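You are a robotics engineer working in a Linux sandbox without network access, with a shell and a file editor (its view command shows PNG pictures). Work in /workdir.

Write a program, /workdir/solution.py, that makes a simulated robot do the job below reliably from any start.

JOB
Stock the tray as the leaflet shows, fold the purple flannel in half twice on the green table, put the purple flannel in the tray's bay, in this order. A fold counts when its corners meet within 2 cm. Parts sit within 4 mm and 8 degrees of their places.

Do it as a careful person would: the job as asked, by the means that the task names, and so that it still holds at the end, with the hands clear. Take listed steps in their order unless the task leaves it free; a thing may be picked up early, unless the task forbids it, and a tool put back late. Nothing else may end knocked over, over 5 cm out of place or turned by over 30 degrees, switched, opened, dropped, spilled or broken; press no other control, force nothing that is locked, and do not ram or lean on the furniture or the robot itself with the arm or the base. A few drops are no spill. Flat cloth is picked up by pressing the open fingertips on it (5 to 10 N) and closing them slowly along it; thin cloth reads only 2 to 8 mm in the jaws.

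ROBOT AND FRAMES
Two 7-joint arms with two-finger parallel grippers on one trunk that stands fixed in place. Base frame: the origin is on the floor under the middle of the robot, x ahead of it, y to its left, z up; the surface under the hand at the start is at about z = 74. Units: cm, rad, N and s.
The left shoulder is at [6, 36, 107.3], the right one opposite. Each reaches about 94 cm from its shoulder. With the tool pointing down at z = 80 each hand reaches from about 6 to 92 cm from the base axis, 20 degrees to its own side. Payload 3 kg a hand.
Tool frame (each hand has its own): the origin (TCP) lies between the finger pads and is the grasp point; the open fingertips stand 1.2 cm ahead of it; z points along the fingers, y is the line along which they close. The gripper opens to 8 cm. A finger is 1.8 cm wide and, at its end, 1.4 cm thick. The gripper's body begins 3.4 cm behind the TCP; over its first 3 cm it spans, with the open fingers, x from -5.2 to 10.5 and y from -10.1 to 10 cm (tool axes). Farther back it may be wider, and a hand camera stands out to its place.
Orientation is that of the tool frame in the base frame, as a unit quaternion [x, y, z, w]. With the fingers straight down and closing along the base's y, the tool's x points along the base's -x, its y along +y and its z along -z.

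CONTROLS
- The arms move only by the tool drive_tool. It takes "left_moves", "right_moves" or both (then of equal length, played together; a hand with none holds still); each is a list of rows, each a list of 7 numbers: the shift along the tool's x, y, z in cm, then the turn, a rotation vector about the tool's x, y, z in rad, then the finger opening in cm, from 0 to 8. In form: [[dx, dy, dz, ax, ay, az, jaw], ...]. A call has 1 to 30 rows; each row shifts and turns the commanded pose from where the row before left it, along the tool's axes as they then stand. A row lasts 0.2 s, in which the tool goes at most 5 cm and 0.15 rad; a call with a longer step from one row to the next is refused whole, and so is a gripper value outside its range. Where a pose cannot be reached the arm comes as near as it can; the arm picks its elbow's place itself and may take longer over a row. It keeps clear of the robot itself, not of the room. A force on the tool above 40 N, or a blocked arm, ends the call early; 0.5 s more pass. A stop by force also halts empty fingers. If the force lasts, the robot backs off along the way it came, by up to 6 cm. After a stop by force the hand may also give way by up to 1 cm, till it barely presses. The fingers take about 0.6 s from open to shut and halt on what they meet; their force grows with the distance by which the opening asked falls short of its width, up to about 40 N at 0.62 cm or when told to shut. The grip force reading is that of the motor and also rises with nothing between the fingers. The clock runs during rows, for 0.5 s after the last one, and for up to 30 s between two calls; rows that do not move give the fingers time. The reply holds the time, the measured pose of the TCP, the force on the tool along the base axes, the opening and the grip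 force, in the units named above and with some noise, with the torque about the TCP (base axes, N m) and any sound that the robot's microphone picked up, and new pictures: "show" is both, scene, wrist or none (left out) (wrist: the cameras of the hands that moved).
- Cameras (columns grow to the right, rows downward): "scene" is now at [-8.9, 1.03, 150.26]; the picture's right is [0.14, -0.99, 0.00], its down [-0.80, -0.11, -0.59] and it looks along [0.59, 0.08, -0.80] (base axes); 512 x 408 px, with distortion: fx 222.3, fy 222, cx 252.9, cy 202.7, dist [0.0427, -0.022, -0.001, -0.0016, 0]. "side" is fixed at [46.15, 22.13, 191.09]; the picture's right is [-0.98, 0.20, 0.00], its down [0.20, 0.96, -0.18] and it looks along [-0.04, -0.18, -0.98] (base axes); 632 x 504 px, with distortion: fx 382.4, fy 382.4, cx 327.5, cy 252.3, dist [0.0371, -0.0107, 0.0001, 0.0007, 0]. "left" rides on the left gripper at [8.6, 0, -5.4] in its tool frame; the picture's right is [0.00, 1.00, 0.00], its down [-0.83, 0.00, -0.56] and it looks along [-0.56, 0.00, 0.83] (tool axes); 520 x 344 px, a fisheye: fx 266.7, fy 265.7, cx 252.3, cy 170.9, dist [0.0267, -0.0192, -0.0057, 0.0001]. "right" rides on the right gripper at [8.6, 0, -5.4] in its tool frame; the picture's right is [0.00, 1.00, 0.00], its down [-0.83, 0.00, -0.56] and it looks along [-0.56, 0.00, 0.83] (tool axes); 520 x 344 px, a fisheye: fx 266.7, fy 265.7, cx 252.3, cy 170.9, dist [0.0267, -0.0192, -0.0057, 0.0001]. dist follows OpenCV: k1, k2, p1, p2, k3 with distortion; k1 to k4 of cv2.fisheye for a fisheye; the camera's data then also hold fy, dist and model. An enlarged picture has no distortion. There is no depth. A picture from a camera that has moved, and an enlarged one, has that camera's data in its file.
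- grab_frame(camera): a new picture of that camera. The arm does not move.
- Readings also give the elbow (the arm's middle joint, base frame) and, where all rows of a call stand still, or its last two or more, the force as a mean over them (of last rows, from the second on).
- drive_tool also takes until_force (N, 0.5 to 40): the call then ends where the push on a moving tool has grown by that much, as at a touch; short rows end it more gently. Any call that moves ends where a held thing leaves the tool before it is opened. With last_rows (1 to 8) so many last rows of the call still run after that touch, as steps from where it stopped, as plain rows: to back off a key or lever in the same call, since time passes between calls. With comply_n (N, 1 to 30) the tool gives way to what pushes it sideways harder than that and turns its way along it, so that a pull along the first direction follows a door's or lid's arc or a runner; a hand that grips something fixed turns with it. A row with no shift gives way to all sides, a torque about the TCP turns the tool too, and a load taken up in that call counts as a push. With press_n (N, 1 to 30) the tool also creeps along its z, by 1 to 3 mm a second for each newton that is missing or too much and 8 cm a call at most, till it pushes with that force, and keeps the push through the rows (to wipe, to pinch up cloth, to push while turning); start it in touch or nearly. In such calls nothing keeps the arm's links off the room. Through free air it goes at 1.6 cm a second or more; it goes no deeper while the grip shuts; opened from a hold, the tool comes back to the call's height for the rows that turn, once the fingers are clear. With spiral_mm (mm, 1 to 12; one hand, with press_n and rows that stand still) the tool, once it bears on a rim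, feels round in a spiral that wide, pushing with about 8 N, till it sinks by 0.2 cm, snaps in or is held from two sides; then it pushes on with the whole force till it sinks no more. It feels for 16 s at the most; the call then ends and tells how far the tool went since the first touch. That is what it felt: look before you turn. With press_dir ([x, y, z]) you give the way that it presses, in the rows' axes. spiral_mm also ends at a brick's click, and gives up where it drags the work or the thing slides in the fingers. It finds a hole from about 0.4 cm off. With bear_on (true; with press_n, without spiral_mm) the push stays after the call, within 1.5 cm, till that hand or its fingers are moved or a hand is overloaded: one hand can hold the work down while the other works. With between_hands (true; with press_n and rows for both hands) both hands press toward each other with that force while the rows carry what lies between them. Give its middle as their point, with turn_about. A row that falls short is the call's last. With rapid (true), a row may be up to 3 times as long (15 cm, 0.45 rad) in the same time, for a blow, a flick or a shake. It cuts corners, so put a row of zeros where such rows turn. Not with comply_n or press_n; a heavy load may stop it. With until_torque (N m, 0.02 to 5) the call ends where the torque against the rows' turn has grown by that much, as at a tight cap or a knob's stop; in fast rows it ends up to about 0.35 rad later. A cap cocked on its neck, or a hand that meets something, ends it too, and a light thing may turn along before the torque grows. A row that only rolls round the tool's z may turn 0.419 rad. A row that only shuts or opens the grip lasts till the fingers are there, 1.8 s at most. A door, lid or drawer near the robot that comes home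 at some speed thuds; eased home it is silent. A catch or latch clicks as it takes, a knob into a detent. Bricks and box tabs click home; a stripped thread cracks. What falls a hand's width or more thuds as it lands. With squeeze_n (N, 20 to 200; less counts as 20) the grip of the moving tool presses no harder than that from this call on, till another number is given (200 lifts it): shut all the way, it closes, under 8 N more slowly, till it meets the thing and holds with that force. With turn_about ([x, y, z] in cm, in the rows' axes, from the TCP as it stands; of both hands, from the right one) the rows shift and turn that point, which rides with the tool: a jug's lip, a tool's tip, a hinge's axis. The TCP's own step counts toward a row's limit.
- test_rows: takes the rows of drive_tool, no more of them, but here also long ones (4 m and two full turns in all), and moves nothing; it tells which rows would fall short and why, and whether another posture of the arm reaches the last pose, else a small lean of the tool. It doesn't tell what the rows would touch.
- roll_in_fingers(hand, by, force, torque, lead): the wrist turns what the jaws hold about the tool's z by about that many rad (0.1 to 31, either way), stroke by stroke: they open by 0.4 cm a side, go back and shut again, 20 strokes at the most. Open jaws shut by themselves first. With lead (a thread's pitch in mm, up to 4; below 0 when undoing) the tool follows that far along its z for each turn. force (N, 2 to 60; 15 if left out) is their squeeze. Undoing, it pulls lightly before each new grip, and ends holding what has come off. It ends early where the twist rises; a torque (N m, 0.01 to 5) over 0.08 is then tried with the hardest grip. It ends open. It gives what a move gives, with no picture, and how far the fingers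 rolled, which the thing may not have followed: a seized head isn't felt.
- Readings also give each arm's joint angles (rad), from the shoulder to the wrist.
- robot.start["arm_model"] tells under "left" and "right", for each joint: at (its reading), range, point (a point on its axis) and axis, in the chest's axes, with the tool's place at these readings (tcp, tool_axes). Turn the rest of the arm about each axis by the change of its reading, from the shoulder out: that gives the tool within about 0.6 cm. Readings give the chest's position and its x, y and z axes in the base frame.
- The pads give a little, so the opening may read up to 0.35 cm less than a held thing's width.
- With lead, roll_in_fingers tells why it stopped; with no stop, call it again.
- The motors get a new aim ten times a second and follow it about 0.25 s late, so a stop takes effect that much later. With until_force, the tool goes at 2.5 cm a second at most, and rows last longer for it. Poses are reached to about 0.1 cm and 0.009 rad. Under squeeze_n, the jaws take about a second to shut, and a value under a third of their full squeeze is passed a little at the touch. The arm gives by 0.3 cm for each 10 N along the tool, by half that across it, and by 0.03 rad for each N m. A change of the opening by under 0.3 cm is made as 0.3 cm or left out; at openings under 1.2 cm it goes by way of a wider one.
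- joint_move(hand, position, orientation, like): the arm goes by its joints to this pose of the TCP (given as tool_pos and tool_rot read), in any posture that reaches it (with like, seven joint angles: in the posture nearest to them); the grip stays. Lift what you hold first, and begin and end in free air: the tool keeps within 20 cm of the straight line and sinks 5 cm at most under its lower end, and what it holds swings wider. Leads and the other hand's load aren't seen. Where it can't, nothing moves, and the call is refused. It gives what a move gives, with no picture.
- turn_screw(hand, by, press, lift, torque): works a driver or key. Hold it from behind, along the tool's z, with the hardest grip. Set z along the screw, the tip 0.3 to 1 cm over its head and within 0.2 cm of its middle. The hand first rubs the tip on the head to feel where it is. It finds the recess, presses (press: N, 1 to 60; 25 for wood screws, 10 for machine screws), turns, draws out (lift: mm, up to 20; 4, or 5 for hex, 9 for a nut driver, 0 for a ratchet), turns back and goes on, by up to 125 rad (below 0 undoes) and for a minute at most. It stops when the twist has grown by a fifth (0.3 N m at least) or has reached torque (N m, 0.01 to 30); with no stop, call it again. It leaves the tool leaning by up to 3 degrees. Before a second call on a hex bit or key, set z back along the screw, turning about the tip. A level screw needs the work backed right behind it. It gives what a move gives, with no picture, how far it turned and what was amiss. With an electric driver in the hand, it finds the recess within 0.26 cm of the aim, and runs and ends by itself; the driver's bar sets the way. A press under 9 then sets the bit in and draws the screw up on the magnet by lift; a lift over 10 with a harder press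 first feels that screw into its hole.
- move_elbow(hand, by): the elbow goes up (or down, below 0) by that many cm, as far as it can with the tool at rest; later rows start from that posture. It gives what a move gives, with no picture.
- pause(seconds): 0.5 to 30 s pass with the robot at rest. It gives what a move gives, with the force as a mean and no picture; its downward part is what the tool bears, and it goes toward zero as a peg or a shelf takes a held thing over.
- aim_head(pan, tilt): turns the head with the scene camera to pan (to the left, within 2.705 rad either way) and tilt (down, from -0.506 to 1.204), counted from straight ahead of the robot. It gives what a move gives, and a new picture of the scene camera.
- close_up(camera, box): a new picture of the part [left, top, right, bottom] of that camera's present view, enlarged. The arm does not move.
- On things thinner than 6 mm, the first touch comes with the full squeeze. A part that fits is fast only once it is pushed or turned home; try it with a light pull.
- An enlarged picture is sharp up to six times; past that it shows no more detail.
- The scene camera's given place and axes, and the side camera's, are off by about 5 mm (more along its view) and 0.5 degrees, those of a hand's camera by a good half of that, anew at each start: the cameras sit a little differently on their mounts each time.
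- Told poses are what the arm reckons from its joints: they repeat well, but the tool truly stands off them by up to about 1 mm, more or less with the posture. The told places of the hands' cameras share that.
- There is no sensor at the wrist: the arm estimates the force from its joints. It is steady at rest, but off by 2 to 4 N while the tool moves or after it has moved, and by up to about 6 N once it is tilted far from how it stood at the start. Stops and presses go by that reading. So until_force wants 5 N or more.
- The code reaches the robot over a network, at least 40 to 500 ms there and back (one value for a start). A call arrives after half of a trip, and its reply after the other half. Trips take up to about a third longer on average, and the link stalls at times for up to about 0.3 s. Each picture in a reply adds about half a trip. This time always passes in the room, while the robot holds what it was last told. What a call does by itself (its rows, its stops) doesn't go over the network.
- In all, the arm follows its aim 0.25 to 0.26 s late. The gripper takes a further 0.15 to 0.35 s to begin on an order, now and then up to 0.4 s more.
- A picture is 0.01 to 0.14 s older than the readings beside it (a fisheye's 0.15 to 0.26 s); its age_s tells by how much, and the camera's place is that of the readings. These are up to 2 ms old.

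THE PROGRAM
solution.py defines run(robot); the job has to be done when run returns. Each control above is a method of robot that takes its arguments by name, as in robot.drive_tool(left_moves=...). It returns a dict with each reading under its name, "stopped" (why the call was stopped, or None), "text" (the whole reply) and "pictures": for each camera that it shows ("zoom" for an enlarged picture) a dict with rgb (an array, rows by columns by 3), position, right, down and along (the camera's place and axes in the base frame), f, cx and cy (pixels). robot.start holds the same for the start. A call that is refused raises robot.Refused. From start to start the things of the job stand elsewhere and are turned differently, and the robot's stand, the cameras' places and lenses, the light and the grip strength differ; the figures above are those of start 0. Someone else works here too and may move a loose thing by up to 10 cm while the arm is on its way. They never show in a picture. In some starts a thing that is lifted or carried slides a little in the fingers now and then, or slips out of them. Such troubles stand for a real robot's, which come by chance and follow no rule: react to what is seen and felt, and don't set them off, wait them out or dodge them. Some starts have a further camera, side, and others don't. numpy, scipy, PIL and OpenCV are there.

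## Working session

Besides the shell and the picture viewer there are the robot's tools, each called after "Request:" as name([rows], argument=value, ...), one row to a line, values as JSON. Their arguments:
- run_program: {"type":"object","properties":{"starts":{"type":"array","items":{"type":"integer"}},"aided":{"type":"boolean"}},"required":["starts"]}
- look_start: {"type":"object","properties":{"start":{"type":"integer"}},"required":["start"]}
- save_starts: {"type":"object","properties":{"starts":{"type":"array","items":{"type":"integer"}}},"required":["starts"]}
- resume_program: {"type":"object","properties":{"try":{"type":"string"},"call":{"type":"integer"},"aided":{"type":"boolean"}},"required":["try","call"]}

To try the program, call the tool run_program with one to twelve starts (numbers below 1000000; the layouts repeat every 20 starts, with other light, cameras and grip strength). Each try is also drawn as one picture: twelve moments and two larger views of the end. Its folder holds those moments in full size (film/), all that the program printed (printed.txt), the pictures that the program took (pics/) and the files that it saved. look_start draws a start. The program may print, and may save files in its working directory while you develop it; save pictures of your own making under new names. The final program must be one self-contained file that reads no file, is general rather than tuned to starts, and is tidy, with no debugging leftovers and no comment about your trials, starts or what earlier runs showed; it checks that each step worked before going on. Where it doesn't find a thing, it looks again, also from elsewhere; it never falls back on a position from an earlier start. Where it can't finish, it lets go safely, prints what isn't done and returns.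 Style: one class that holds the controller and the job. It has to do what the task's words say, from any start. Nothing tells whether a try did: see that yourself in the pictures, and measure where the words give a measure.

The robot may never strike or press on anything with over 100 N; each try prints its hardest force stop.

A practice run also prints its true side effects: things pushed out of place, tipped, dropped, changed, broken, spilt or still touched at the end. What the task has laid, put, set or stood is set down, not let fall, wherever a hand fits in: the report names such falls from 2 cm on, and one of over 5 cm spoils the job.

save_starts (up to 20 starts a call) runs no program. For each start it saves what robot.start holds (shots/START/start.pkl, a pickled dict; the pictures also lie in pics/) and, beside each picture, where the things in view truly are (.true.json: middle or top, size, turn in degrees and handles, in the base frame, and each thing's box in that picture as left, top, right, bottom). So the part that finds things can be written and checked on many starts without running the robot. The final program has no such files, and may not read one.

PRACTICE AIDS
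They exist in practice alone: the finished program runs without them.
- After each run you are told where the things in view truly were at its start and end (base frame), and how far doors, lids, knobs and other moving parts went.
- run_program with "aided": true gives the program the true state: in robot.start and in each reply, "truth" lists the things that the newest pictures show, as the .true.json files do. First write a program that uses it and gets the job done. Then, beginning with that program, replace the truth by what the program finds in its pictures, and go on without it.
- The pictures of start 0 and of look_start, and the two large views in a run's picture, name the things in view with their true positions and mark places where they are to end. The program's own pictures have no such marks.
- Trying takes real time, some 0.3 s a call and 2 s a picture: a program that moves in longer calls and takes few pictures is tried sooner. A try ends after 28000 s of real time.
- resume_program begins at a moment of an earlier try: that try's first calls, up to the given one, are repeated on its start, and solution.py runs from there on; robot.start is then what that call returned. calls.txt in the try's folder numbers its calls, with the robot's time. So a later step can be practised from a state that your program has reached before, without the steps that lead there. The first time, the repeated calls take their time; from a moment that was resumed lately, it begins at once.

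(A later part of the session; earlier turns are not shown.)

```bash
cd /workdir; cat src/d_cloth.py
```

```text
    # ------------------------------------------------------------ handling the flannel

    def see_flannel(self, hand):
        """The flannel's whole outline, seen from above by the hand; the head looks for it when it is lost."""
        for attempt in range(6):
            if self.flannel is None:
                self.survey()
                outline = flannel_outline(self.scene)
                self.flannel = self.tray[:2, 3] + (0, -55) if outline is None else outline.middle
            view = self.look_down(hand, at(self.flannel, TABLE), 44 if self.folds else 53, above=5)
            outline = flannel_outline(view)
            cloth(self, view, 'see')  #DBG
            self.flannel = None if outline is None else outline.middle
            if outline is not None and outline.seen.mean() > 0.97 - 0.06 * attempt:
                self.raise_elbow(hand)
                return outline
        raise LookupError('the flannel was not found')

    def holds_flannel(self, *hands):
        return all(self.gap(hand) > 0.12 for hand in hands)

    def stand_by(self):
        """Brings the left hand beside the tray, out of the right one's way, its arm stretched and its elbow up."""
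        if apart(self.tool('left'), WAITING)[0] > 2:
            self.travel('left', WAITING, 8)
        self.raise_elbow('left')

    def hover_over(self, hand, tip, inward, yaw, layers):
        """Brings the open hand over the place of a pinch; returns its view and the outline in it."""
        there = self.travel(hand, raised(pinch_pose(tip, inward, yaw, layers), 9), PINCHES[layers][1])
        view = self.look(hand)
        cloth(self, view, 'hover', centre=tip); log('    joints', hand, self.reading[hand + '_joint angles'])  #DBG
        return view, flannel_outline(view, TABLE + 0.3 * layers ** 0.5) if there else None

    def aim_at_corner(self, hand, corner, yaw):
        """A pinch of the corner as the hand sees it from close by, or None if it isn't there."""
        view, outline = self.hover_over(hand, corner.tip, corner.inward, yaw, 1)
        if outline is None:
            return None
        for near in sorted(outline_corners(outline), key=lambda near: near.flaw):
            if norm(near.tip - corner.tip) < 3 and near.inward @ corner.inward > 0.8:
                return SimpleNamespace(tip=near.tip, inward=near.inward, yaw=yaw, view=view)
        offsets = outline.points - corner.tip
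        offset = offsets[(offsets @ corner.inward + 99 * (~outline.seen | (norm(offsets, axis=1) > 6))).argmin()]
        if norm(offset) < 3.5 and abs(offset @ corner.inward) < 1.5:
            return SimpleNamespace(tip=corner.tip + offset, inward=corner.inward, yaw=yaw, view=view)
        return None

    def room_to_pinch(self, X, opening):
        """Whether nothing but the flannel lies under the hand or between its fingers."""
        obstacles = self.obstacles()
        obstacles = np.vstack([at(obstacles, TABLE + 1)[obstacles[:, 2] < TABLE + 3], obstacles])
        return all(box_distance(box, obstacles).min() > 0.3 for gap in (opening, 1) for box in hand_boxes(X, gap))

    def pinch(self, aims, layers, skim=0.0):
        """Presses the fingers on the flannel's rim and shuts them slowly, the inner one staying where it is.

        With skim they stay that much higher, so as to take only the uppermost layer.
        """
        opening = PINCHES[layers][1]
        poses = {hand: raised(pinch_pose(aim.tip, aim.inward, aim.yaw, layers), skim + FLOOR * self.over_tray(aim.tip))
                 for hand, aim in aims.items()}
        if not (all(self.room_to_pinch(X, opening) for X in poses.values())
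                and self.drive({hand: [(raised(X, 2), opening)] for hand, X in poses.items()}, step=3, rest=2)):
            return False
        if any(flannel_moved(aim.view, self.look(hand), aim.tip) for hand, aim in aims.items()):
            return False
        self.drive({hand: [(X, opening)] for hand, X in poses.items()}, step=0.7)
        log('    press', *[self.reading[hand + '_ft_force'][2] for hand in aims], *['z%.2f' % (self.tool(hand)[2, 3] - TABLE) for hand in aims])  #DBG
        poses = {hand: self.tool(hand) if self.reading[hand + '_ft_force'][2] > 12 else X for hand, X in poses.items()}
        self.drive({hand: [(closing_pose(X, aims[hand].inward, layers, part), opening * (1 - part))
                           for part in np.linspace(0, 1, 9)[1:]] for hand, X in poses.items()}, rest=3)
        log('    pinch', layers, *[self.gap(hand) for hand in aims], *[self.reading[hand + '_ft_force'][2] for hand in aims], *['z%.2f' % (self.tool(hand)[2, 3] - TABLE) for hand in aims])  #DBG
        if self.holds_flannel(*aims):
            return True
        self.release({hand: aim.inward for hand, aim in aims.items()}, opening)
        return False

    def release(self, inwards, opening, still=1.0, rise=0.0):
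        """Cracks the jaws, opens them slowly with the inner finger about still so that the rim unrolls, and lifts."""
        crack = max(self.gap(hand) for hand in inwards) + 0.9
        self.drive({hand: [(self.tool(hand), crack)] * 3 for hand in inwards})
        paths = {}
        for hand, inward in inwards.items():
            steps = [(pose(at(-inward * still * (opening - crack) / 2, rise) * part) @ self.tool(hand),
                      crack + (opening - crack) * part) for part in np.minimum(np.arange(1, 9) / 6, 1)]
            paths[hand] = steps + [(raised(steps[-1][0], 9), opening)]
        self.drive(paths, step=3)

    def drag_target(self, tip, inward):
        """A free place far out from a point of the rim, to which the right hand can draw it, and its worth."""
        lane = max(self.front + 21, 55)
        places = grid(lane + span(6, 3), np.arange(self.right + 8, self.tray_side() - 9)).reshape(-1, 2)
        worth = np.minimum(norm(places - tip, axis=1), 48) * (1.2 - unit(places - tip) @ inward)
        worth -= 100 * (norm(places - SHOULDERS['right'][:2], axis=1) > 76) + 0.8 * abs(places[:, 0] - lane)
        return places[worth.argmax()], worth.max()

    def tray_side(self):
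        """The y of the tray's right side."""
        return apply(self.tray, TRAY_SKIN)[:, 1].min()

    def over_tray(self, xy):
        return bool((abs(apply(inv(self.tray), at(xy, 0))[:2]) < (11, 18)).all())

    def drag_path(self, corner, target):
        """The way of a dragged corner, which starts outward, and the turn of the flannel that trails behind it."""
        bend = np.clip(corner.tip - 9 * corner.inward, (self.front + 9, self.right + 6), (np.inf, self.tray_side() - 9))
        start, tail = corner.tip + 3 * corner.inward, corner.tip + 22 * corner.inward
        path = [(1 - t) ** 2 * start + 2 * t * (1 - t) * bend + t ** 2 * target for t in np.linspace(0, 1, 13)]
        for point in path:
            tail = point + 19 * unit(tail - point)
        return path, wrap(heading(tail - target) - heading(corner.inward))

    def drag(self, corner, target, lift=False, skim=0.0):
        """Draws a corner along the table, which rolls out what is folded under. A lift lets layers fall apart."""
        path, shoulder = self.drag_path(corner, target)[0], SHOULDERS['right'][:2]
        turn = wrap(heading(path[-2] - target) - heading(corner.inward))
        swing = turn - heading(target - shoulder) + heading(corner.tip - shoulder)
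        yaw = heading(corner.tip - shoulder) + MID_ROLL['right'] - np.clip(swing, -90, 90) / 2
        aim = self.aim_at_corner('right', corner, yaw)
        self.dragged = corner
        if aim is None or not self.pinch({'right': aim}, 1, skim):
            return
        start, turn = self.tool('right'), turn - swing + np.clip(swing, -90, 90)
        poses = [within_reach('right', at(point, TABLE + (3 if i < 12 else 2.4)),
                              yaw_and_lean(start)[0] + turn * min(i / 8, 1))
                 for i, point in enumerate([start[:2, 3]] + path[1:])]
        if lift or corner.tip[1] > self.tray_side():
            poses[:9] = map(raised, poses[:1] * 2 + poses[2:9], (8, 36, 33, 28, 23, 18, 13, 8, 4))
        log('  drag', corner.tip, 'flaw %.1f' % corner.flaw, 'to', target, 'turn %.0f' % turn, 'LIFT' * bool(lift), 'SKIM %.1f' % skim if skim else '')  #DBG
        self.move('right', poses, step=2.5)
        inward = self.tool('right')[:2, 1] * np.sign(start[:2, 1] @ aim.inward)
        self.dragged = SimpleNamespace(tip=self.tool('right')[:2, 3] - 3.5 * inward, inward=inward)
        self.flannel = self.tool('right')[:2, 3] + 15 * unit(path[-2] - target)
        self.release({'right': inward}, 4.5)

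    def can_drag(self, corner):
        X = pinch_pose(corner.tip, corner.inward, 45, 1)
        return self.strain('right', X, 4.5, self.obstacles(), 0.5) < np.inf and self.room_to_pinch(X, 4.5)

    def edge_pinches(self, edge, obstacles):
        """For each hand its end of the edge and its yaw there, or None if the two hands don't get at the ends."""
        ends = dict(zip(('right', 'left'), sorted(edge, key=lambda corner: corner.tip[1])))
        across = heading(ends['right'].tip - ends['left'].tip)
        yaws = {'left': across, 'right': across + 180}
        poses = {hand: pinch_pose(end.tip, end.inward, yaws[hand], 1) for hand, end in ends.items()}
        if side_by_side(poses) and all(end.tip[0] > self.front + 1.5 and self.strain(
                hand, poses[hand], 4.5, obstacles, 0.6) < np.inf for hand, end in ends.items()):
            return {hand: (ends[hand], yaws[hand]) for hand in ends}
        return None

    def take_edge(self, pinches, skim):
        """Pinches both ends of an edge; tells whether both hands hold."""
        aims = {}
        for hand, (corner, yaw) in pinches.items():
            aims[hand] = self.aim_at_corner(hand, corner, yaw)
            if aims[hand] is None:
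                return False
        return self.pinch(aims, 1, skim)

    def bringing_drag(self, outline, edges):
        """The corner and the target of the drag after which both hands most surely get at one of the edges."""
        obstacles, best = self.obstacles(), (0.0, None)
        targets = grid(np.arange(max(self.front + 9, 37), max(self.front + 26, 63), 2.5),
                       self.tray_side() - np.arange(8, 18, 3)).reshape(-1, 2)
        for rank, edge in enumerate(edges):
            for corner, target in itertools.product(filter(self.can_drag, edge), targets):
                turn, merit = self.drag_path(corner, target)[1], -0.5 * (corner is edge[1]) - 0.2 * rank
                for error in (-12, 0, 12):
                    X = standing(target, turn + error, 0) @ standing(-corner.tip - 2.6 * corner.inward, 0, 0)
                    moved = [SimpleNamespace(tip=X[:2, :2] @ end.tip + X[:2, 3], inward=X[:2, :2] @ end.inward)
                             for end in edge]
                    x, y, _ = apply(X, at(outline.points, 0)).T
                    merit += (x.min() > self.front - 6 and y.max() < self.tray_side() - 2
                              and self.edge_pinches(moved, obstacles) is not None)
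                merit -= (abs(turn) / 200 + 3 * (unit(target - corner.tip) @ corner.inward > 0.45)
                          + max(20 - norm(target - corner.tip), 0) / 10)
                best = max(best, (merit, (corner, target)), key=lambda option: option[0])
        log('  bring merit %.1f' % best[0])  #DBG
        return best[1]

    def spread_step(self, outline):
        """Folds the flannel if it lies flat, lays it out by an edge if it lies mostly open, and else drags it."""
        corners = outline_corners(outline)
        edges = flannel_edges(outline, corners) if outline.area > 0.45 * SIDE ** 2 else []
        flat = len(edges) == 4 and outline.area > 0.935 * SIDE ** 2
        self.idle = self.idle + 1 if outline.area < self.area + 45 else 0
        smooth, self.laid, self.area = flat or self.laid and outline.area > 0.7 * SIDE ** 2, False, outline.area
        for edge in sorted(edges, key=lambda edge: smooth and edge[0].inward[0] + edge[1].inward[0] < 0):
            pinches = self.edge_pinches(edge, self.obstacles())
            if pinches and (self.idle % 4 < 3 or self.brought):
                self.brought = False
                doubled = outline.area < 0.58 * SIDE ** 2 and len(edges) > 1
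                return self.take_edge(pinches, 0.85 * doubled) and self.lay_out(smooth)

        def promise(corner):
            again = norm(corner.tip - self.dragged.tip) < 4
            same_way = abs(corner.inward @ self.dragged.inward) * (self.idle > 0 and not flat)
            sides = sum(end is corner for edge in edges for end in edge)
            return (self.drag_target(corner.tip, corner.inward)[1] / 25 - corner.flaw - 3 * again - 4 * same_way
                    + 2.2 * sides + self.random.random() * (1 + self.idle / 2))

        self.stand_by()
        bringing = None if self.brought or self.idle % 4 == 3 else self.bringing_drag(outline, edges)
        self.brought = bringing is not None
        if self.brought:
            return self.drag(*bringing)
        lift = self.idle % 4 > (1 if outline.area < 0.55 * SIDE ** 2 else 2) and outline.area < 0.7 * SIDE ** 2
        skim = self.random.choice((0.85, 0.85 if outline.area > 0.33 * SIDE ** 2 else 1.8))
        skim *= lift and (self.idle % 4 == 2 or outline.area < 0.58 * SIDE ** 2)
        ranked = sorted(corners + outline_flanks(outline), key=promise, reverse=True)
        for corner in filter(self.can_drag, list(self.random.permutation(corners)) * bool(skim) + ranked):
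            return self.drag(corner, self.drag_target(corner.tip, corner.inward)[0], lift, skim)

    def carry_edge(self, stages, **options):
        """Moves both hands through stages (middle, yaw of the fold, span, turn of the jaws toward the diagonals)."""
        paths = {hand: [(within_reach(hand, middle + at(side * width / 2 * bearing(yaw + 90), 0),
                                      yaw - side * (90 + turn)), 0.0) for middle, yaw, width, turn in stages]
                 for hand, side in (('left', 1), ('right', -1))}
        return self.drive(paths, **options) and self.holds_flannel('left', 'right')

    def lay_out(self, fold):
        """Lifts the flannel by the two held corners, lays it flat away from the robot and, if asked, folds it back."""
        near, y = max(self.front + 5, 37), self.tray_side() - 5 - SIDE / 2
        left, right = self.tool('left')[:3, 3], self.tool('right')[:3, 3]
        middle, yaw, width = (left + right) / 2, heading(left - right) - 90, norm(left - right)
        turn = wrap(yaw - 90 - yaw_and_lean(self.tool('left'))[0])
        fold = bool(fold and turn > 0)
        top = at(np.maximum((middle[:2] + self.flannel) / 2, (near + 3, -np.inf)), TABLE + 32)
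        hang = np.array([near - 6.5, y, TABLE + 32])
        rising = [(middle + 6 * UP, yaw, width, turn)]
        rising += [(middle + 6 * UP + (top - middle - 6 * UP) * t, yaw * (1 - t / 2), SPAN, turn * (1 - t))
                   for t in (0.25, 0.5, 0.75, 1)]
        rising += [(top + (hang - top) * t, yaw * (1 - t) / 2, SPAN, 0) for t in (0.5, 1)]
        obstacles = self.obstacles()
        laying = [(np.array([near + x, y, TABLE + z]), 0, SPAN, 0)
                  for x, z in ((-6.5, 29.7), (-0.5, 27), (3.5, 24.5), (13.5, 15),
                               (19, 10), (22, 7.3), (24.5, 5), (27.5, 3.5))
                  if x < 15 or self.strain('left', within_reach('left', (near + x, y + SPAN / 2, TABLE + z), -90),
                                           0, obstacles, 1) < np.inf]
        arc = [(np.array([near + x, y, TABLE + z]), 0, SPAN, turn) for x, z, turn in
               ((24.5, 7, 0), (20, 9, 10), (15, 8.5, 30), (10, 7, 45)) if near + x < laying[-1][0][0]]
        self.flannel = np.array([near + 12, y])
        if not (self.carry_edge(rising, step=2.5, rest=8) and self.carry_edge(laying + arc * fold, step=1.8, rest=2)):
            return self.abandon('left', 'right')
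        tips = fold and self.lying_corners({'left': (near, y + SIDE / 2), 'right': (near, y - SIDE / 2)})
        if not tips:
            log('  LAY FLAT', fold)  #DBG
            self.laid = self.carry_edge(arc[::-1] * fold + [laying[-1][:3] + (-45,)], step=1.8, rest=2) and not fold
            return self.release({'left': bearing(-135), 'right': bearing(135)}, 4.5)
        self.finish_fold(tips)

    def finish_fold(self, tips):
        """Lays the two held corners on the two that lie at tips."""
        for back, height in ((2, 2.2), (0, 0)):
            across = unit(tips['left'] - tips['right'])
            along = across[::-1] * (1, -1)
            end = at((tips['left'] + tips['right']) / 2 + (2.2 + back) * along + 0.9 * across, TABLE + 2.8 + height)
            if not self.carry_edge([(end, heading(along), SPAN + 0.7, 45)], step=1.5, rest=2):
                return self.abandon('left', 'right')
            for hand, side in (('left', 1), ('right', -1)) if back else ():
                view = self.look(hand)
                tip = fit_corner(flannel_outline(view), tips[hand], (along, -side * across), (5, 5))
                log('    servo', hand, None if tip is None else tip - tips[hand]); cloth(self, view, 'servo', centre=tips[hand], marks=[] if tip is None else [tip])  #DBG
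                tips[hand] = tips[hand] if tip is None else tip
        log('    end', end, tips)  #DBG
        self.release({'left': unit(along - across), 'right': unit(along + across)}, 5)
        self.folds, self.fold_yaw, self.flannel = 1, heading(along), end[:2] + 4.5 * along
        self.o = None  #DBG

    def lying_corners(self, expected):
        """The two corners on the table, if they lie flat, a side apart and with no strip folded under."""
        tips = {}
        for hand, place in expected.items():
            view = self.look(hand)
            cloth(self, view, 'lying', centre=np.array(place))  #DBG
            outline = flannel_outline(view)
            corners = [corner for corner in (outline_corners(outline) if outline else [])
                       if corner.flaw < 2.8 and norm(corner.tip - place) < 7 and corner.inward[0] > 0.3]
            if not corners:
                return None
            tips[hand] = min(corners, key=lambda corner: corner.flaw).tip
        short = np.mean([tips[hand][0] - place[0] for hand, place in expected.items()])
        log('    short %.1f' % short)  #DBG
        if abs(norm(tips['left'] - tips['right']) - SIDE) < 1.6 and short < 1.3 + 0.3 * self.doubts:
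            return tips
        self.doubts += 1
        return None

    def abandon(self, *hands):
        """Lays what the hands still hold on the table, drawing it out as it sinks, and lets go."""
        log('  ABANDON', [self.gap(hand) for hand in hands])  #DBG
        holding = [hand for hand in hands if self.holds_flannel(hand)]
        for hand in set(hands) - set(holding):
            self.park(hand)
        if holding:
            middle = np.mean([self.tool(hand)[:3, 3] for hand in holding], axis=0)
            end = np.array([self.front + 22, self.tray_side() - (22 if len(holding) > 1 else 8), TABLE + 3])
            if holding == ['right']:
                end[1] = self.right + 20
            self.drive({hand: [(within_reach(hand, self.tool(hand)[:3, 3] + end - middle,
                                             yaw_and_lean(self.tool(hand))[0]), 0.0)] for hand in holding}, step=2)
            self.release({hand: np.zeros(2) for hand in holding}, 4.5)
        self.folds, self.flannel = 0, None

    def second_fold(self, box):
        """Takes the right end of the folded flannel by its middle and lays it on the left end."""
        along, across = box.axes
        if TRUTH: C = np.array(TRUTH['purple flannel']['own_corners']); o = np.argsort(C[:, 1]); R, L = (sorted(p, key=lambda k: C[k, 2]) for p in (o[:2], o[2:])); self.o = np.array([L[0], L[1], R[1], R[0]])  #DBG
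        first, last = (box.middle - box.size[0] / 2 * along + side * box.size[1] / 2 * across for side in (-1, 1))
        yaw = heading(along)
        view, outline = self.hover_over('right', first + SIDE / 4 * along, across, yaw, 2)
        first = fit_corner(outline, first, (along, across), (12, 6))
        if first is None:
            return
        aim = SimpleNamespace(tip=first + SIDE / 4 * along, inward=across, yaw=yaw, view=view)
        if not self.pinch({'right': aim}, 2):
            return
        start = self.tool('right')[:2, 3]
        end = last + (SIDE / 4 - 0.15) * along - 3.9 * across
        poses = [hand_pose(at(start + (end - start) * (1 - np.cos(np.pi * t)) / 2,
                              TABLE + 2.3 + 1.5 * t + 7 * np.sin(np.pi * t)), yaw, (7 - 26 * t) * across)
                 for t in np.linspace(0, 1, 13)[1:]]
        if self.move('right', poses[:-1], step=2, rest=2):
            view = self.look('right')
            found = fit_corner(flannel_outline(view, TABLE + 0.4), last, (along, -across), (8, 5))
            log('    servo', None if found is None else found - last); cloth(self, view, 'servo2', centre=last, marks=[] if found is None else [found])  #DBG
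            shift = np.zeros(2) if found is None else found - last
            if self.move('right', [pose(at(shift, 0)) @ poses[-1]], step=1.5, rest=2):
                self.folds, self.flannel = 2, box.middle + SIDE / 4 * across
                log('    end', self.tool('right')[:3, 3], 'first', first, 'last', last + shift)  #DBG
        self.release({'right': -across}, 6, rise=1.0)

    def wipe_to(self, box, place):
        """Presses the right hand's open fingertips on the packet and slides and turns it along the table."""
        self.stand_by()
        turn = wrap(heading(place[:, 0]) - heading(box.axes[0]))
        yaw = heading(box.middle - SHOULDERS['right'][:2]) + MID_ROLL['right'] - turn / 2
        X = hand_pose(at(box.middle, TABLE + 3.2), yaw)
        if self.travel('right', raised(X, 5), 6):
            base = self.reading['right_ft_force'][2]  #DBG
            self.move('right', [X], step=1.5, until_force=8)
            self.move('right', [self.tool('right')], rest=6, press_n=6)
            z = min(self.tool('right')[2, 3], TABLE + 3)
            log('  WIPE z%.2f' % (self.tool('right')[2, 3] - TABLE), base, self.reading['right_ft_force'], 'turn %.0f' % turn, place[:2, 3])  #DBG
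            self.move('right', [hand_pose(at(box.middle + (place[:2, 3] - box.middle) * t, z), yaw + turn * t)
                                for t in np.linspace(0, 1, 7)], step=1, rest=2)
            log('    wiped', self.reading['right_ft_force'])  #DBG
            self.fold_yaw, self.flannel = heading(place[:, 0]), place[:2, 3]
        self.move('right', [raised(self.tool('right'), 9)])

    def put_in_bay(self, box):
        """Takes the packet by the middle of its last crease, draws it over the wall and lays it in the bay."""
        along, across = box.axes
        tip = box.middle - box.size[1] / 2 * across
        self.park('right')
        self.sight_tray(self.look_down('left', self.tray[:3, 3], 32))
        view, outline = self.hover_over('left', tip, across, 0, 4)
        offset = outline and side_offset(outline, tip - 6 * along, along, across, 12, 2.2)
        log('    crease', offset)  #DBG
        if offset is None or not self.pinch(
                {'left': SimpleNamespace(tip=tip + offset * across, inward=across, view=view, yaw=0)}, 4):
            return
        start = self.tool('left')
        x, y, _ = apply(inv(self.tray), start[:3, 3])
        rise = np.clip(-10.3 - y, -5, 2)
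        poses = [within_reach('left', apply(self.tray, place), heading(self.tray[:, 0]), -lean * self.tray[:2, 1])
                 for *place, lean in ((x, y + rise / 2, 7, 6), (0, y + rise, 12, 0), (0, -10.3, 12, 0),
                                      (0, -7.7, 8, 0), (0, -5.6, 5, 0))]
        self.layers('shut')  #DBG
        if self.move('left', [raised(start, 1)] + poses, step=1.3, rest=2):
            self.layers('down')  #DBG
            self.fold_yaw, self.flannel = heading(-self.tray[:, 0]), apply(self.tray, at(BAY, 0))[:2]
            return self.release({'left': -self.tray[:2, 1]}, 6.5, still=0.3, rise=1.2)
        self.abandon('left')
        self.folds = 2

    def beyond_bay(self, outline):
        """How far the outline stands out over the bay's walls."""
        return abs(apply(inv(self.tray), at(outline.points, 0))[:, :2] - BAY).max() - 10.2

    def store_step(self, box):
        """Brings the packet beside the bay, with its last crease toward it, and from there into it."""
        beside = self.tray @ standing((0, -35.5), 180, 0)
        far, angle = apart(standing(box.middle, heading(box.axes[0])), beside)
        if far < 1.8 and angle < 8 or self.over_tray(box.middle + 6 * self.tray[:2, 1]):
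            self.carries += 1
            self.put_in_bay(box)
        else:
            self.wipe_to(box, beside)

    def fold_and_store(self):
        """Looks at the flannel and takes the next step that its state calls for, until it lies folded in the bay."""
        self.survey()
        self.front, self.right = np.maximum(find_table(self.scene), (0, self.tray_side() - LANE))
        log('table', self.front, self.right, self.tray[:2, 3] - (26, 101))  #DBG
        self.spoil = SPOIL[int(self.scene.rgb.sum()) % len(SPOIL)]  #DBG
        self.calibrate_hand('right', (-3, -9, DECK), ((55, 22, 0), (20, 24, 0), (90, 32, 0), (60, 36, -12)))
        for _ in range(ROUNDS):
            hand = 'left' if self.folds == 2 and apart(self.tool('right'), PARKED['right'])[0] < 2 else 'right'
            if hand == 'right':
                self.stand_by()
            outline = self.see_flannel(hand)
            box, beyond = flannel_box(outline, self.fold_yaw), self.beyond_bay(outline)
            log('state', self.folds, 't', self.reading['t'], 'area %.0f' % outline.area, box.size, 'fill %.2f' % box.fill, 'beyond %.1f' % beyond, apply(inv(self.tray), at(box.middle, 0))[:2], '%.0f' % heading(box.axes[0]))  #DBG
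            slack = 2.7 if self.carries else 1.1
            if self.folds and (abs(box.size - (SIDE / 2 + 0.4, SIDE / self.folds + 0.9)).max() > slack
                               or 1 - box.fill > 0.065 * slack):
                self.folds, self.idle, self.carries = 0, 1, 0
            if self.folds and self.folds == self.spoil: log('SPOIL', self.folds); self.folds, self.idle, self.spoil = 0, 1, 0  #DBG
            if self.folds == 0:
                self.spread_step(outline)
            elif self.folds == 1:
                self.second_fold(box)
            elif beyond > min(0.4 + 0.5 * self.carries, 2.5):
                self.store_step(box)
            else:
                return True
        return False
```

```bash
cd /workdir; cat src/e_main.py src/z_debug.py m_sq.py src/b_plan.py
```

```text
    # ------------------------------------------------------------ the whole job

    def clear_hands(self):
        """Lowers whatever a hand still holds until it bears, lets go of it, and parks both arms."""
        for hand in SHOULDERS:
            if self.jaw[hand] == 0 and self.gap(hand) > 0.12:
                self.lower(hand)
                self.grip(hand, min(self.gap(hand) + 2, 8))
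                self.move(hand, [raised(self.tool(hand), 10)], step=2.5)
        self.park()

    def do(self):
        stored = False
        try:
            self.set_up()
            self.stock_tray()
            self.check_tray()
            self.stock_tray()
            self.park(); self.look('scene'); final(self)  #DBG
            stored = self.fold_and_store()
            self.park('right')
            self.check_tray()
        except (LookupError, self.robot.Refused) as trouble:
            import traceback; log(traceback.format_exc()[-900:])  #DBG
            print('Stopped:', trouble)
        self.clear_hands()
        cloth(self, self.look('scene'), 'end'); final(self); log('END', stored, len(self.stocked), 't', self.reading['t'])  #DBG
        missing = [f'the {name} bottle' if name in BOTTLES else f'the {name}' for name in SHAPES
                   if name not in self.stocked] + ['the folded flannel'] * (not stored)
        print('Not in its place: ' + ', '.join(missing) if missing else 'The tray is stocked and holds the folded flannel.')


def run(robot):
    WelcomeTrayJob(robot).do()


import pickle, os
np.set_printoptions(precision=2, suppress=True, linewidth=200)
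LOG = open('log.txt', 'w'); TRUTH = {}; COUNT = [0]
NM = {'yellow': 'little yellow bottle', 'black': 'little black bottle', 'pink': 'little pink bottle', 'green': 'little green bottle', 'tumbler': 'blue tumbler', 'dish': 'soap dish', 'soap': 'guest soap', 'tray': 'welcome tray', 'cloth': 'purple flannel'}
def log(*a): print(*a, file=LOG, flush=True)
def note(job, reply):
    for t in reply.get('truth', []): TRUTH[t['name']] = t
def err(name, X):
    t = TRUTH.get(NM[name])
    if t is None or X is None: return '' if X is None else 'at %s' % X[:3, 3]
    m = apply(X, (0, 0, 1.4) if name == 'tray' else SHAPES[name].middle)
    a = heading(X[:, 0]) - t['yaw'] + (90 if name in BOTTLES else -90)
    return 'E%s y%.0f t%.0f/%d' % (m - t['centre'], 0 if name == 'tumbler' else wrap(a, 0, 360 if name in BOTTLES else 180), tilt_of(X), t['tilt'])
def dev(A, B):
    D = A @ inv(B); return '%s%s' % (D[:3, 3], np.degrees(Rotation.from_matrix(D[:3, :3]).as_rotvec()).round(0))
def dump(job, view, name, X, **more):
    COUNT[0] += 1; pic = dict(view.picture); pic['rgb'] = cv2.imencode('.png', view.rgb)[1]
    log('      #%d' % COUNT[0]) if False else None
    pickle.dump(dict(picture=pic, mount=view.mount.copy(), boxes=view.boxes, name=name, X=X, parts=dict(job.parts), tray=job.tray, tool={h: job.tool(h) for h in SHOULDERS}, truth=dict(TRUTH), line=LOG.tell(), **more), open('d%03d.pkl' % COUNT[0], 'wb'))
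def final(job):
    tr = TRUTH.get('welcome tray')
    if tr is None: return
    X = standing(tr['centre'], tr['yaw'] + 90)
    for n in SHAPES:
        t = TRUTH[NM[n]]; g = X @ inv(job.tray) @ job.goal(n)
        log('FINAL', n, apply(inv(g), t['centre']) - SHAPES[n].middle, 'yaw', t['yaw'] - tr['yaw'], 'tilt', t['tilt'])
_run = run
def run(robot):
    import traceback
    try: _run(robot)
    except Exception:
        log(traceback.format_exc()[-900:]); print('EXC')
SPOIL = (0,)
def cloth(job, view, tag, **more):
    t = TRUTH.get('purple flannel'); s = ''
    if t:
        C = np.array(t['own_corners']); s = 'open %s own %s' % (t.get('lies_open'), C.tolist())
        if tag == 'see' and job.folds:
            D = norm(C[:, None, :2] - C[None, :, :2], axis=-1)
            s += ' GAP %.2f' % (D.max() if job.folds == 2 else np.sort(D, axis=1)[:, 1].max())
    log('  ' + tag, s); dump(job, view, 'cloth', None, **more)
def layers(self, tag, view=None):
    if 'truth' not in self.robot.start and view is None: return
    view = view or self.look('left'); s = ''; C = G = None
    if 'purple flannel' in TRUTH:
        C = np.array(TRUTH['purple flannel']['own_corners'])
        if getattr(self, 'o', None) is None:
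            k = C[:, 2].argmin(); w = 1 if C[(k + 1) % 4, 2] < C[k - 1, 2] else -1
            self.o = (k + w * np.arange(4)) % 4
        C = apply(inv(self.tray), C[self.o]); G = norm(C[:, None, :2] - C[None, :, :2], axis=-1).max()
        s = 'G%.2f %s %s' % (G, C[0].round(1).tolist(), (C[1:] - C[0]).round(1).tolist())
    log('  @%-6s' % tag, s.replace(', ', ','))
    if tag not in ('shut', 'down'): dump(self, view, 'cloth', None, tag=tag, order=getattr(self, 'o', None))
    return G, C
WelcomeTrayJob.layers = layers

    def packet_views(self, box):
        c = self.tray @ pose(apply(inv(self.tray), at(box.middle + (7.5, -7.5), TABLE + FLOOR)))
        for tag, eye in (('out', (-12, -12, 16)), ('mid', (-10, 0, 19)), ('in', (-16, 16, 17))):
            self.move('left', [within_reach('left', apply(c, np.add(eye, (8.6, 0, -5.4))), heading(c[:, 0]))], 0, rest=2)
            result = self.layers(tag, self.look('left'))
        return result

    def stroke(self, box, v, h, inset):
        place = box.middle + (box.size[0] / 2 - inset, inset - box.size[1] / 2) - v / 2
        X = hand_pose(at(place, TABLE + FLOOR + h + 1.25), -25)
        log('STROKE h%.1f inset%.1f' % (h, inset), v.round(1).tolist())
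        self.travel('left', raised(X, 4), 0)
        self.move('left', [X], step=1, rest=2); log('    press', self.reading['left_ft_force'])
        self.move('left', [pose(at(v, 0)) @ X], step=0.5, rest=2); self.move('left', [raised(self.tool('left'), 8)], step=2)

    def do(self):
        self.set_up()
        look = self.look
        def limited(*a):
            if self.reading['t'] > 850: raise LookupError('late')
            return look(*a)
        self.look = limited
        self.stock_tray(); self.check_tray(); self.stock_tray()
        self.park(); self.look('scene'); final(self)
        self.fold_and_store()
        rng = np.random.default_rng(int(self.scene.rgb.sum())); n = 0
        box = flannel_box(flannel_outline(self.look('left')), 0)
        while True:
            G, C = self.packet_views(box)
            V = grid(span(2, .25), span(3.5, .25)).reshape(-1, 2)
            P = C[None, :, :2] + np.array([0, .35, .6, .75])[None, :, None] * V[:, None]
            gaps = norm(P[:, :, None] - P[:, None], axis=-1).max((1, 2)) + .08 * norm(V, axis=1)
            v = V[gaps.argmin()]
            if G > 1.3 and n < 2 and G - gaps.min() > .15:
                n += 1; v = v + .4 * unit(v)
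            else:
                n = 0; log('PERTURB'); v = np.array([rng.choice((0, 0, -1.5, 1.5)), rng.choice((-3, -2, 2, 3))])
            self.stroke(box, v, rng.choice((1.2, 1.6)), rng.choice((3.5, 5.5)))
            outline = self.see_flannel('left'); box = flannel_box(outline, 0)
            log('state 2 t', self.reading['t'], 'area %.0f' % outline.area, box.size, apply(inv(self.tray), at(box.middle, 0))[:2])


def run(robot):
    WelcomeTrayJob(robot).do()


# ---------------------------------------------------------------- the robot's reach and grasps

SHOULDERS = {'left': np.array([6, 36, 107.3]), 'right': np.array([6, -36, 107.3])}
MID_ROLL = {'left': -45, 'right': 45}
PARKED = {'left': hand_pose((35, 65, 112), 0), 'right': hand_pose((35, -65, 112), 0)}
WAITING = hand_pose((61, 50, 96), -30)
OVER_PARTS = TABLE + 10
UPRIGHT = 8
TRIES = 9
ROUNDS = 100
ROUNDS = 22  #DBG
SOAP_LEAN = 9.5
HOVER = pose((0, 0, -7.5))
EYE = np.array([8.6, 0, -5.4])
NUDGES = ((0, 0), (-0.13, 0), (0.13, 0), (0, 0), (0, 0.13), (0, -0.13), (-0.26, 0), (0.26, 0), (0, 0),
          (-0.15, 0.2), (-0.15, -0.2), (0.15, 0.2), (0.15, -0.2))


def wrist_roll(hand, X):
    """The hand's yaw, counted from the direction of the arm, within the last joint's range."""
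    return wrap(yaw_and_lean(X)[0] - heading(X[:3, 3] - SHOULDERS[hand]), MID_ROLL[hand])


def reach_margin(hand, X):
    """How far the pose, and the way up from it, lie within the arm's reach; below zero if they don't."""
    arm = X[:3, 3] - 20.7 * X[:3, 2] - SHOULDERS[hand]
    wrist = arm - 8.8 * unit(np.cross(X[:3, 2], np.cross(UP, arm)))
    return min(norm((*wrist[:2], max(wrist[2], 0))) - 22, 70.3 - norm(wrist),
               (150 - abs(wrist_roll(hand, X) - MID_ROLL[hand])) / 5)


def corners_of(boxes):
    return np.vstack([apply(X, list(itertools.product(*zip(low, high)))) for X, low, high in boxes])


def route(hand, start, end, height):
    """Poses from start to end: up to the height, round the shoulder with the wrist in its range, and down."""
    shoulder = SHOULDERS[hand][:2]
    ends = [np.array([norm(X[:2, 3] - shoulder), heading(X[:2, 3] - shoulder), max(X[2, 3], height),
                      wrist_roll(hand, X), *yaw_and_lean(X)[1]]) for X in (start, end)]
    count = int(max(apart(start, end)[0] / 4.2, abs(ends[1][1] + ends[1][3] - ends[0][1] - ends[0][3]) / 8)) + 2
    return [hand_pose(at(shoulder + radius * bearing(azimuth), z), azimuth + roll, lean)
            for radius, azimuth, z, roll, *lean in np.linspace(*ends, count)] + [end]


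def grasp_family(point, yaws, width, opening, pitches, final=None):
    """Grasps as poses of the tool in the part's frame. Only those with the final pitch take the part to its place."""
    return [SimpleNamespace(width=width, opening=opening, pitch=pitch, final=pitch == final,
                            pose=hand_pose(point, yaw, pitch * bearing(yaw)) @ pose((0, 0, -0.4 * (abs(pitch) > 60))))
            for yaw in yaws for pitch in pitches]


def hand_at(X, grasp):
    """The hand's pose for a grasp of the part at X. The jaws stay level and right a leaning part as they shut."""
    Y = X @ grasp.pose
    return Y @ pose(turn=(-np.degrees(np.arctan(Y[2, 1] / (Y[2, 2] - 1e-9))), 0, 0))


PITCHES = (0, -22, 22, 35, -68, -78, -90, 90)
GRASPS = {
    **dict.fromkeys(BOTTLES, grasp_family((0, 0, 5.3), range(0, 360, 10), 2.62, 4.2, PITCHES, 0)
                    + [grasp for z in (1.3, 3.3, 5.3)
                       for grasp in grasp_family((0, 0, z), range(0, 360, 10), 2.62, 3.2, (-68, -90, 90, 115, -115, 65))]),
    'tumbler': grasp_family((0, 0, 6.5), range(0, 360, 15), 5.2, 7.0, PITCHES, 0),
    'dish': ([grasp for x in (-3.57, 3.57) for z, pitch, final in ((2.15, 0, 0), (2.42, -24, -24), (2.3, 22, None))
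              for grasp in grasp_family((x, 0, z), (90, -90), 0.25, 2.2, (pitch,), final)]
             + grasp_family((0, 0, 1.8), (0, 180), 4.95, 6.6, PITCHES[:4])),
    'soap': (grasp_family((0, 0, 2.9), (0, 180), 3.52, 5.2, (0,), 0)
             + grasp_family((0, 0, 1.8), (0, 180), 3.52, 5.2, PITCHES[:4])
             + grasp_family((0, 0, 1.8), (90, -90), 5.52, 7.2, PITCHES[:4])
             + grasp_family((0, 0, 1.2), (90, -90), 5.52, 7.2, (-68, -78, 55))),
}

# By the number of layers: how far in from the rim the inner finger lands, the opening, the roll and the TCP's height.
PINCHES = {1: (4.0, 4.5, 0, TABLE + 1.35), 2: (4.0, 4.7, 7, TABLE + 1.55), 4: (5.5, 6.3, 12, TABLE + 2.02)}
SPAN = 25.0
LANE = 83.0


def pinch_pose(tip, inward, yaw, layers):
    """The pose in which the open fingers straddle the flannel's rim; they close along inward, looking about yaw."""
    bite, opening, roll, z = PINCHES[layers]
    return hand_pose(at(tip + (bite - opening / 2) * inward, z), wrap(heading(inward) + 90, yaw, 180), roll * inward)


def closing_pose(X, inward, layers, part):
    """The pose part of the way through a pinch. On the packet the hand rolls to keep its outer finger on the table."""
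    roll = min(18 * part, 11) * (layers == 4) * inward
    Y = pose(X[:3, 3] + at(inward * (PINCHES[layers][1] / 2 - 0.2) * part, 0), (roll[1], -roll[0], 0))
    return Y @ pose(-X[:3, 3]) @ X


def within_reach(hand, place, yaw, lean=(0, 0)):
    """The hand's pose there, leaning from or toward the shoulder as far as its reach needs."""
    outward = unit(np.array(place[:2]) - SHOULDERS[hand][:2])
    poses = [hand_pose(place, yaw, lean + extra * outward) for extra in sorted(range(-24, 29, 4), key=abs)]
    return max(poses, key=lambda X: min(reach_margin(hand, X), 1.5))


def side_by_side(poses):
    """Whether both arms get to their poses with ease, without one passing over the other hand or the chest."""
    ways = {hand: X[:2, 3] - SHOULDERS[hand][:2] for hand, X in poses.items()}
    between = poses['left'][:2, 3] - poses['right'][:2, 3]
    return heading(ways['left']) > -61 and all(
        reach_margin(hand, poses[hand]) > 1.8 and (between @ bearing(heading(way) + 90) > 18 or side * between @ way < 0)
        for (hand, way), side in zip(sorted(ways.items()), (1, -1)))
```

```bash
cd /workdir; cut -c1-170 runs/042_start143/log.txt | head -120
```

```text
calibrate left [ 0.01  0.02  0.13 -0.02 -0.09  0.16] 0.95 E[0.07 0.06 0.  ] y0 t0/0
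calibrate scene [-0.24 -0.6   1.   -0.09 -0.27 -0.12] 1.00 E[0.07 0.06 0.  ] y0 t0/0
survey green 0.96 E[-0.03 -0.08  0.  ] y-81 t0/0
survey dish 0.88 E[ 0.16 -0.02  0.  ] y1 t0/0
survey tumbler 0.87 E[0.15 0.05 0.  ] y0 t0/0
survey soap 0.73 E[0.25 0.02 0.  ] y-3 t0/0
survey black 0.84 E[ 0.09 -0.03  0.  ] y-145 t0/0
yellow t 31.4
survey green 0.96 E[-0.02 -0.08  0.  ] y-82 t0/0
survey dish 0.88 E[ 0.16 -0.02  0.  ] y1 t0/0
survey tumbler 0.87 E[0.15 0.05 0.  ] y0 t0/0
survey soap 0.73 E[0.25 0.02 0.  ] y-2 t0/0
survey black 0.84 E[ 0.08 -0.03  0.  ] y-145 t0/0
  not seen yellow 0.00
  not seen yellow 0.00
  not seen yellow 0.00
  not seen yellow 0.00
  not seen yellow 0.00
  not seen yellow 0.00
  not seen yellow 0.00
  not seen yellow 0.00
black t 76.9
  plan cost 1.4 pitch -22 yaw -48 spot [55.49 24.91 74.6 ] tilt 0
  sight black 0.75 E[ 0.03 -0.06  0.  ] y34 t0/0
  plan cost 1.4 pitch -22 yaw -50 spot [55.49 24.91 74.6 ] tilt 0
  sight black 0.74 E[ 0.04 -0.05  0.  ] y34 t0/0
  held 0.80 0.72 0.36 dev [-0.03 -0.04  0.01][-0.  1.  1.] E[ 0.02 -0.06  0.04] y33 t1/0
  grip 2.6 35.6
  held 0.75 0.65 0.45 dev [-0.08 -0.03  0.08][ 0.  1. -0.] E[ 0.08 -0.09 -0.03] y35 t1/0
  down (0, 0) above -0.04 [0.5, -0.9, -0.9]
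  sight black 0.70 E[ 0.05 -0.05  0.  ] y5 t0/0
  check [-2.76 22.21  0.  ] turn -0.2 doubt 180
pink t 102.2
survey green 0.96 E[-0.03 -0.08  0.  ] y-82 t0/0
survey dish 0.88 E[ 0.15 -0.02  0.  ] y1 t0/0
survey tumbler 0.86 E[0.15 0.05 0.  ] y0 t0/0
survey soap 0.74 E[0.24 0.02 0.  ] y-3 t0/0
survey black 0.86 E[0.14 0.04 0.  ] y-175 t0/0
  sight pink 0.85 E[0.15 0.04 0.  ] y-54 t0/0
  plan cost 2.4 pitch 0 yaw 69 place yaw -40
  sight pink 0.73 E[0.07 0.01 0.  ] y-1 t0/0
  plan cost 2.3 pitch 0 yaw -168 place yaw 30
  sight pink 0.73 E[-0.03 -0.06  0.  ] y-1 t0/0
  held 0.67 0.69 0.75 dev [ 0.   -0.02 -0.12][ 0. -2. -3.] E[-0.05 -0.09  0.03] y1 t2/0
  label turn 3 doubt 3 E[-0.15 -0.1   0.  ] y2 t0/0
  grip 2.6 35.8
  held 0.65 0.85 0.61 dev [ 0.13  0.04 -0.32][0. 0. 3.] E[-0.09 -0.01  0.19] y-0 t0/0
  tray 0.99 E[0.1  0.09 0.  ] y0 t0/0
  down (0, 0) above 0.24 [-0.1, -0.7, -0.8]
  tray 1.00 E[0.07 0.06 0.  ] y0 t0/0
  sight pink 0.81 E[ 0.03 -0.01  0.  ] y0 t0/0
  check [-0.09 -0.03  0.  ] turn 1.1 doubt 3
green t 156.8
  plan cost 1.9 pitch 0 yaw -8 place yaw -30
  sight green 0.71 E[ 0.03 -0.08  0.  ] y-2 t0/0
  plan cost 1.9 pitch 0 yaw -72 place yaw 30
  sight green 0.72 E[ 0.   -0.08  0.  ] y1 t0/0
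  held 0.68 0.69 0.67 dev [ 0.11  0.06 -0.28][-0. -0.  1.] E[-0.01 -0.01  0.24] y0 t0/0
  label turn 2 doubt 2 E[ 0.07 -0.18  0.  ] y3 t0/0
  grip 2.6 36.2
  held 0.67 0.79 0.57 dev [ 0.12  0.03 -0.2 ][-0.  0.  3.] E[-0.01 -0.02  0.16] y0 t0/1
  tray 0.96 E[0.2  0.02 0.  ] y1 t0/0
  down (0, 0) above 0.18 [-0.5, -0.6, -0.5]
  tray 0.93 E[0.08 0.06 0.  ] y0 t0/0
  sight green 0.80 E[0.04 0.01 0.  ] y4 t0/0
  check [-0.09 -0.13  0.  ] turn 3.7 doubt 4
yellow t 183.5
survey tumbler 0.86 E[0.15 0.05 0.  ] y0 t0/0
survey soap 0.73 E[0.22 0.02 0.  ] y-4 t0/0
survey dish 0.87 E[ 0.16 -0.02  0.  ] y1 t0/0
survey black 0.85 E[0.14 0.04 0.  ] y-176 t0/0
  not seen yellow 0.00
  not seen yellow 0.00
  not seen yellow 0.00
  not seen yellow 0.00
  not seen yellow 0.00
  not seen yellow 0.00
  not seen yellow 0.00
  not seen yellow 0.00
black t 223.8
  plan cost 1.4 pitch 0 yaw -42 place yaw -30
  sight black 0.70 E[ 0.05 -0.11  0.  ] y-1 t0/0
  held 0.65 0.74 0.51 dev [ 0.03  0.04 -0.14][ 0.  0. -1.] E[-0.06 -0.03  0.19] y-1 t0/0
  label turn -0 doubt 2 E[ 0.05 -0.11  0.  ] y-2 t0/0
  grip 2.6 36.7
  held 0.63 0.71 0.62 dev [ 0.08 -0.06 -0.19][ 0.  0. -1.] E[-0.03 -0.05  0.23] y-1 t0/0
  tray 0.90 E[0.09 0.03 0.  ] y0 t0/0
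  down (0, 0) above 0.24 [1.1, -0.3, 0.5]
  tray 0.95 E[0.08 0.03 0.  ] y0 t0/0
  sight black 0.80 E[ 0.01 -0.08  0.  ] y-4 t0/0
  check [-0.08  0.11  0.  ] turn -2.7 doubt 4
yellow t 248.6
  tray 0.99 E[0.06 0.04 0.  ] y0 t0/0
survey dish 0.81 E[ 0.16 -0.04  0.  ] y0 t0/0
survey tumbler 0.86 E[0.15 0.05 0.  ] y0 t0/0
survey soap 0.76 E[0.17 0.   0.  ] y-3 t0/0
  not seen yellow 0.00
  not seen yellow 0.00
  not seen yellow 0.00
  not seen yellow 0.00
  not seen yellow 0.00
  not seen yellow 0.00
  not seen yellow 0.00
  not seen yellow 0.00
yellow t 289.8
  tray 0.99 E[0.08 0.02 0.  ] y0 t0/0
survey dish 0.81 E[ 0.16 -0.04  0.  ] y0 t0/0
survey tumbler 0.86 E[0.15 0.05 0.  ] y0 t0/0
survey soap 0.74 E[0.25 0.02 0.  ] y-3 t0/0
  not seen yellow 0.00
  not seen yellow 0.00
  not seen yellow 0.00
  not seen yellow 0.00
  not seen yellow 0.00
  not seen yellow 0.00
  not seen yellow 0.00
  not seen yellow 0.00
yellow t 331.5
  tray 0.99 E[0.05 0.05 0.  ] y0 t0/0
survey dish 0.88 E[ 0.16 -0.02  0.  ] y1 t0/0
```

```bash
cd /workdir; cut -c1-150 runs/042_start148/log.txt | head -90
```

```text
calibrate left [-0.24  0.1  -0.2   0.18  0.1   0.04] 0.96 E[0.09 0.13 0.  ] y0 t0/0
calibrate scene [ 0.39  0.2   1.55  0.21 -0.08 -0.11] 0.98 E[0.09 0.13 0.  ] y0 t0/0
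survey dish 0.91 E[0.27 0.01 0.  ] y0 t0/0
survey soap 0.66 E[0.26 0.12 0.  ] y1 t0/0
survey yellow 0.85 E[0.23 0.01 0.  ] y101 t0/0
yellow t 40.0
  plan cost 1.1 pitch 0 yaw -3 place yaw 40
  sight yellow 0.70 E[ 0.02 -0.01  0.  ] y1 t0/0
  plan cost 1.6 pitch 0 yaw 41 place yaw -40
  sight yellow 0.80 E[0.13 0.04 0.  ] y-1 t0/0
  held 0.68 0.82 0.84 dev [ 0.08  0.04 -0.19][-0.  1. -2.] E[ 0.02 -0.01  0.15] y1 t0/0
  label turn 1 doubt 2 E[0.1  0.06 0.  ] y-0 t0/0
  grip 2.62 33.4
  held 0.66 0.76 0.56 dev [ 0.11  0.01 -0.14][-0.  1. -2.] E[0.02 0.03 0.1 ] y1 t1/1
  tray 0.97 E[0.1  0.16 0.  ] y0 t0/0
  down (0, 0) above 0.11 [0.1, 0.0, 2.3]
  tray 0.96 E[0.12 0.17 0.  ] y0 t0/0
  sight yellow 0.74 E[ 0.05 -0.    0.  ] y1 t0/0
  check [-0.13  0.12  0.  ] turn -1.7 doubt 4
black t 82.1
survey dish 0.92 E[ 0.26 -0.    0.  ] y0 t0/0
survey soap 0.64 E[0.25 0.12 0.  ] y2 t0/0
  not seen black 0.00
  not seen black 0.55
  sight black 0.60 E[-13.77 -30.58  -2.67] y1 t90/0
  plan cost 3.4 pitch -68 yaw -89 spot [60.57 10.02 74.6 ] tilt 0
  not seen black 0.33
survey dish 0.93 E[ 0.26 -0.    0.  ] y0 t0/0
survey tumbler 0.90 E[0.08 0.03 0.  ] y0 t0/0
survey soap 0.61 E[0.27 0.11 0.  ] y1 t0/0
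  not seen black 0.00
  sight black 0.55 E[  2.95 -18.89  -2.67] y-178 t90/0
  plan cost 6.1 pitch -78 yaw -88 spot [ 41.77 -19.96  74.  ] tilt 0
  not seen black 0.50
survey dish 0.93 E[ 0.26 -0.    0.  ] y0 t0/0
survey soap 0.66 E[0.26 0.12 0.  ] y1 t0/0
  not seen black 0.00
  not seen black 0.53
  sight black 0.56 E[-13.73 -32.57  -2.67] y5 t90/0
  plan cost 23.3 pitch 90 yaw -85 spot [ 64.71 -10.83  75.33] tilt 90
  not seen black 0.35
survey dish 0.94 E[0.26 0.01 0.  ] y0 t0/0
survey tumbler 0.91 E[0.08 0.03 0.  ] y0 t0/0
survey soap 0.60 E[0.28 0.11 0.  ] y2 t0/0
  not seen black 0.00
  sight black 0.56 E[  2.94 -18.92  -2.67] y-179 t90/0
  plan cost 6.0 pitch -78 yaw -89 spot [ 41.77 -19.96  74.  ] tilt 0
  not seen black 0.31
survey dish 0.94 E[0.26 0.01 0.  ] y0 t0/0
survey soap 0.65 E[0.27 0.12 0.  ] y2 t0/0
  not seen black 0.00
  not seen black 0.35
  sight black 0.60 E[-13.74 -32.31  -2.67] y5 t90/0
  plan cost 23.3 pitch 90 yaw -85 spot [ 64.71 -10.83  75.33] tilt 90
  not seen black 0.35
survey dish 0.94 E[ 0.26 -0.    0.  ] y0 t0/0
survey green 0.87 E[-0.02 -0.07  0.  ] y-177 t0/0
survey soap 0.63 E[0.33 0.06 0.  ] y3 t0/0
  not seen black 0.00
  not seen black 0.49
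  sight black 0.58 E[-13.72 -31.82  -2.67] y178 t90/0
  plan cost 3.3 pitch -68 yaw -92 spot [60.57 10.02 74.6 ] tilt 0
  not seen black 0.52
survey dish 0.93 E[ 0.26 -0.    0.  ] y0 t0/0
survey tumbler 0.90 E[0.08 0.03 0.  ] y0 t0/0
survey soap 0.69 E[0.26 0.11 0.  ] y2 t0/0
  not seen black 0.00
  not seen black 0.55
  sight black 0.58 E[-13.73 -31.86  -2.67] y5 t90/0
  plan cost 23.6 pitch 90 yaw -85 spot [ 64.71 -10.83  75.33] tilt 90
  not seen black 0.36
survey dish 0.93 E[0.26 0.01 0.  ] y0 t0/0
survey tumbler 0.91 E[0.08 0.04 0.  ] y0 t0/0
survey soap 0.67 E[0.25 0.13 0.  ] y2 t0/0
  not seen black 0.14
  not seen black 0.54
  sight black 0.57 E[-13.79 -31.79  -2.67] y2 t90/0
  plan cost 24.8 pitch -90 yaw -88 spot [ 43.77 -23.42  75.33] tilt 90
  not seen black 0.52
pink t 338.7
survey dish 0.93 E[0.26 0.01 0.  ] y0 t0/0
survey tumbler 0.91 E[0.08 0.04 0.  ] y0 t0/0
survey soap 0.66 E[0.28 0.11 0.  ] y2 t0/0
  not seen pink 0.00
  not seen pink 0.00
  not seen pink 0.00
  not seen pink 0.00
  not seen pink 0.00
  not seen pink 0.00
  not seen pink 0.00
```

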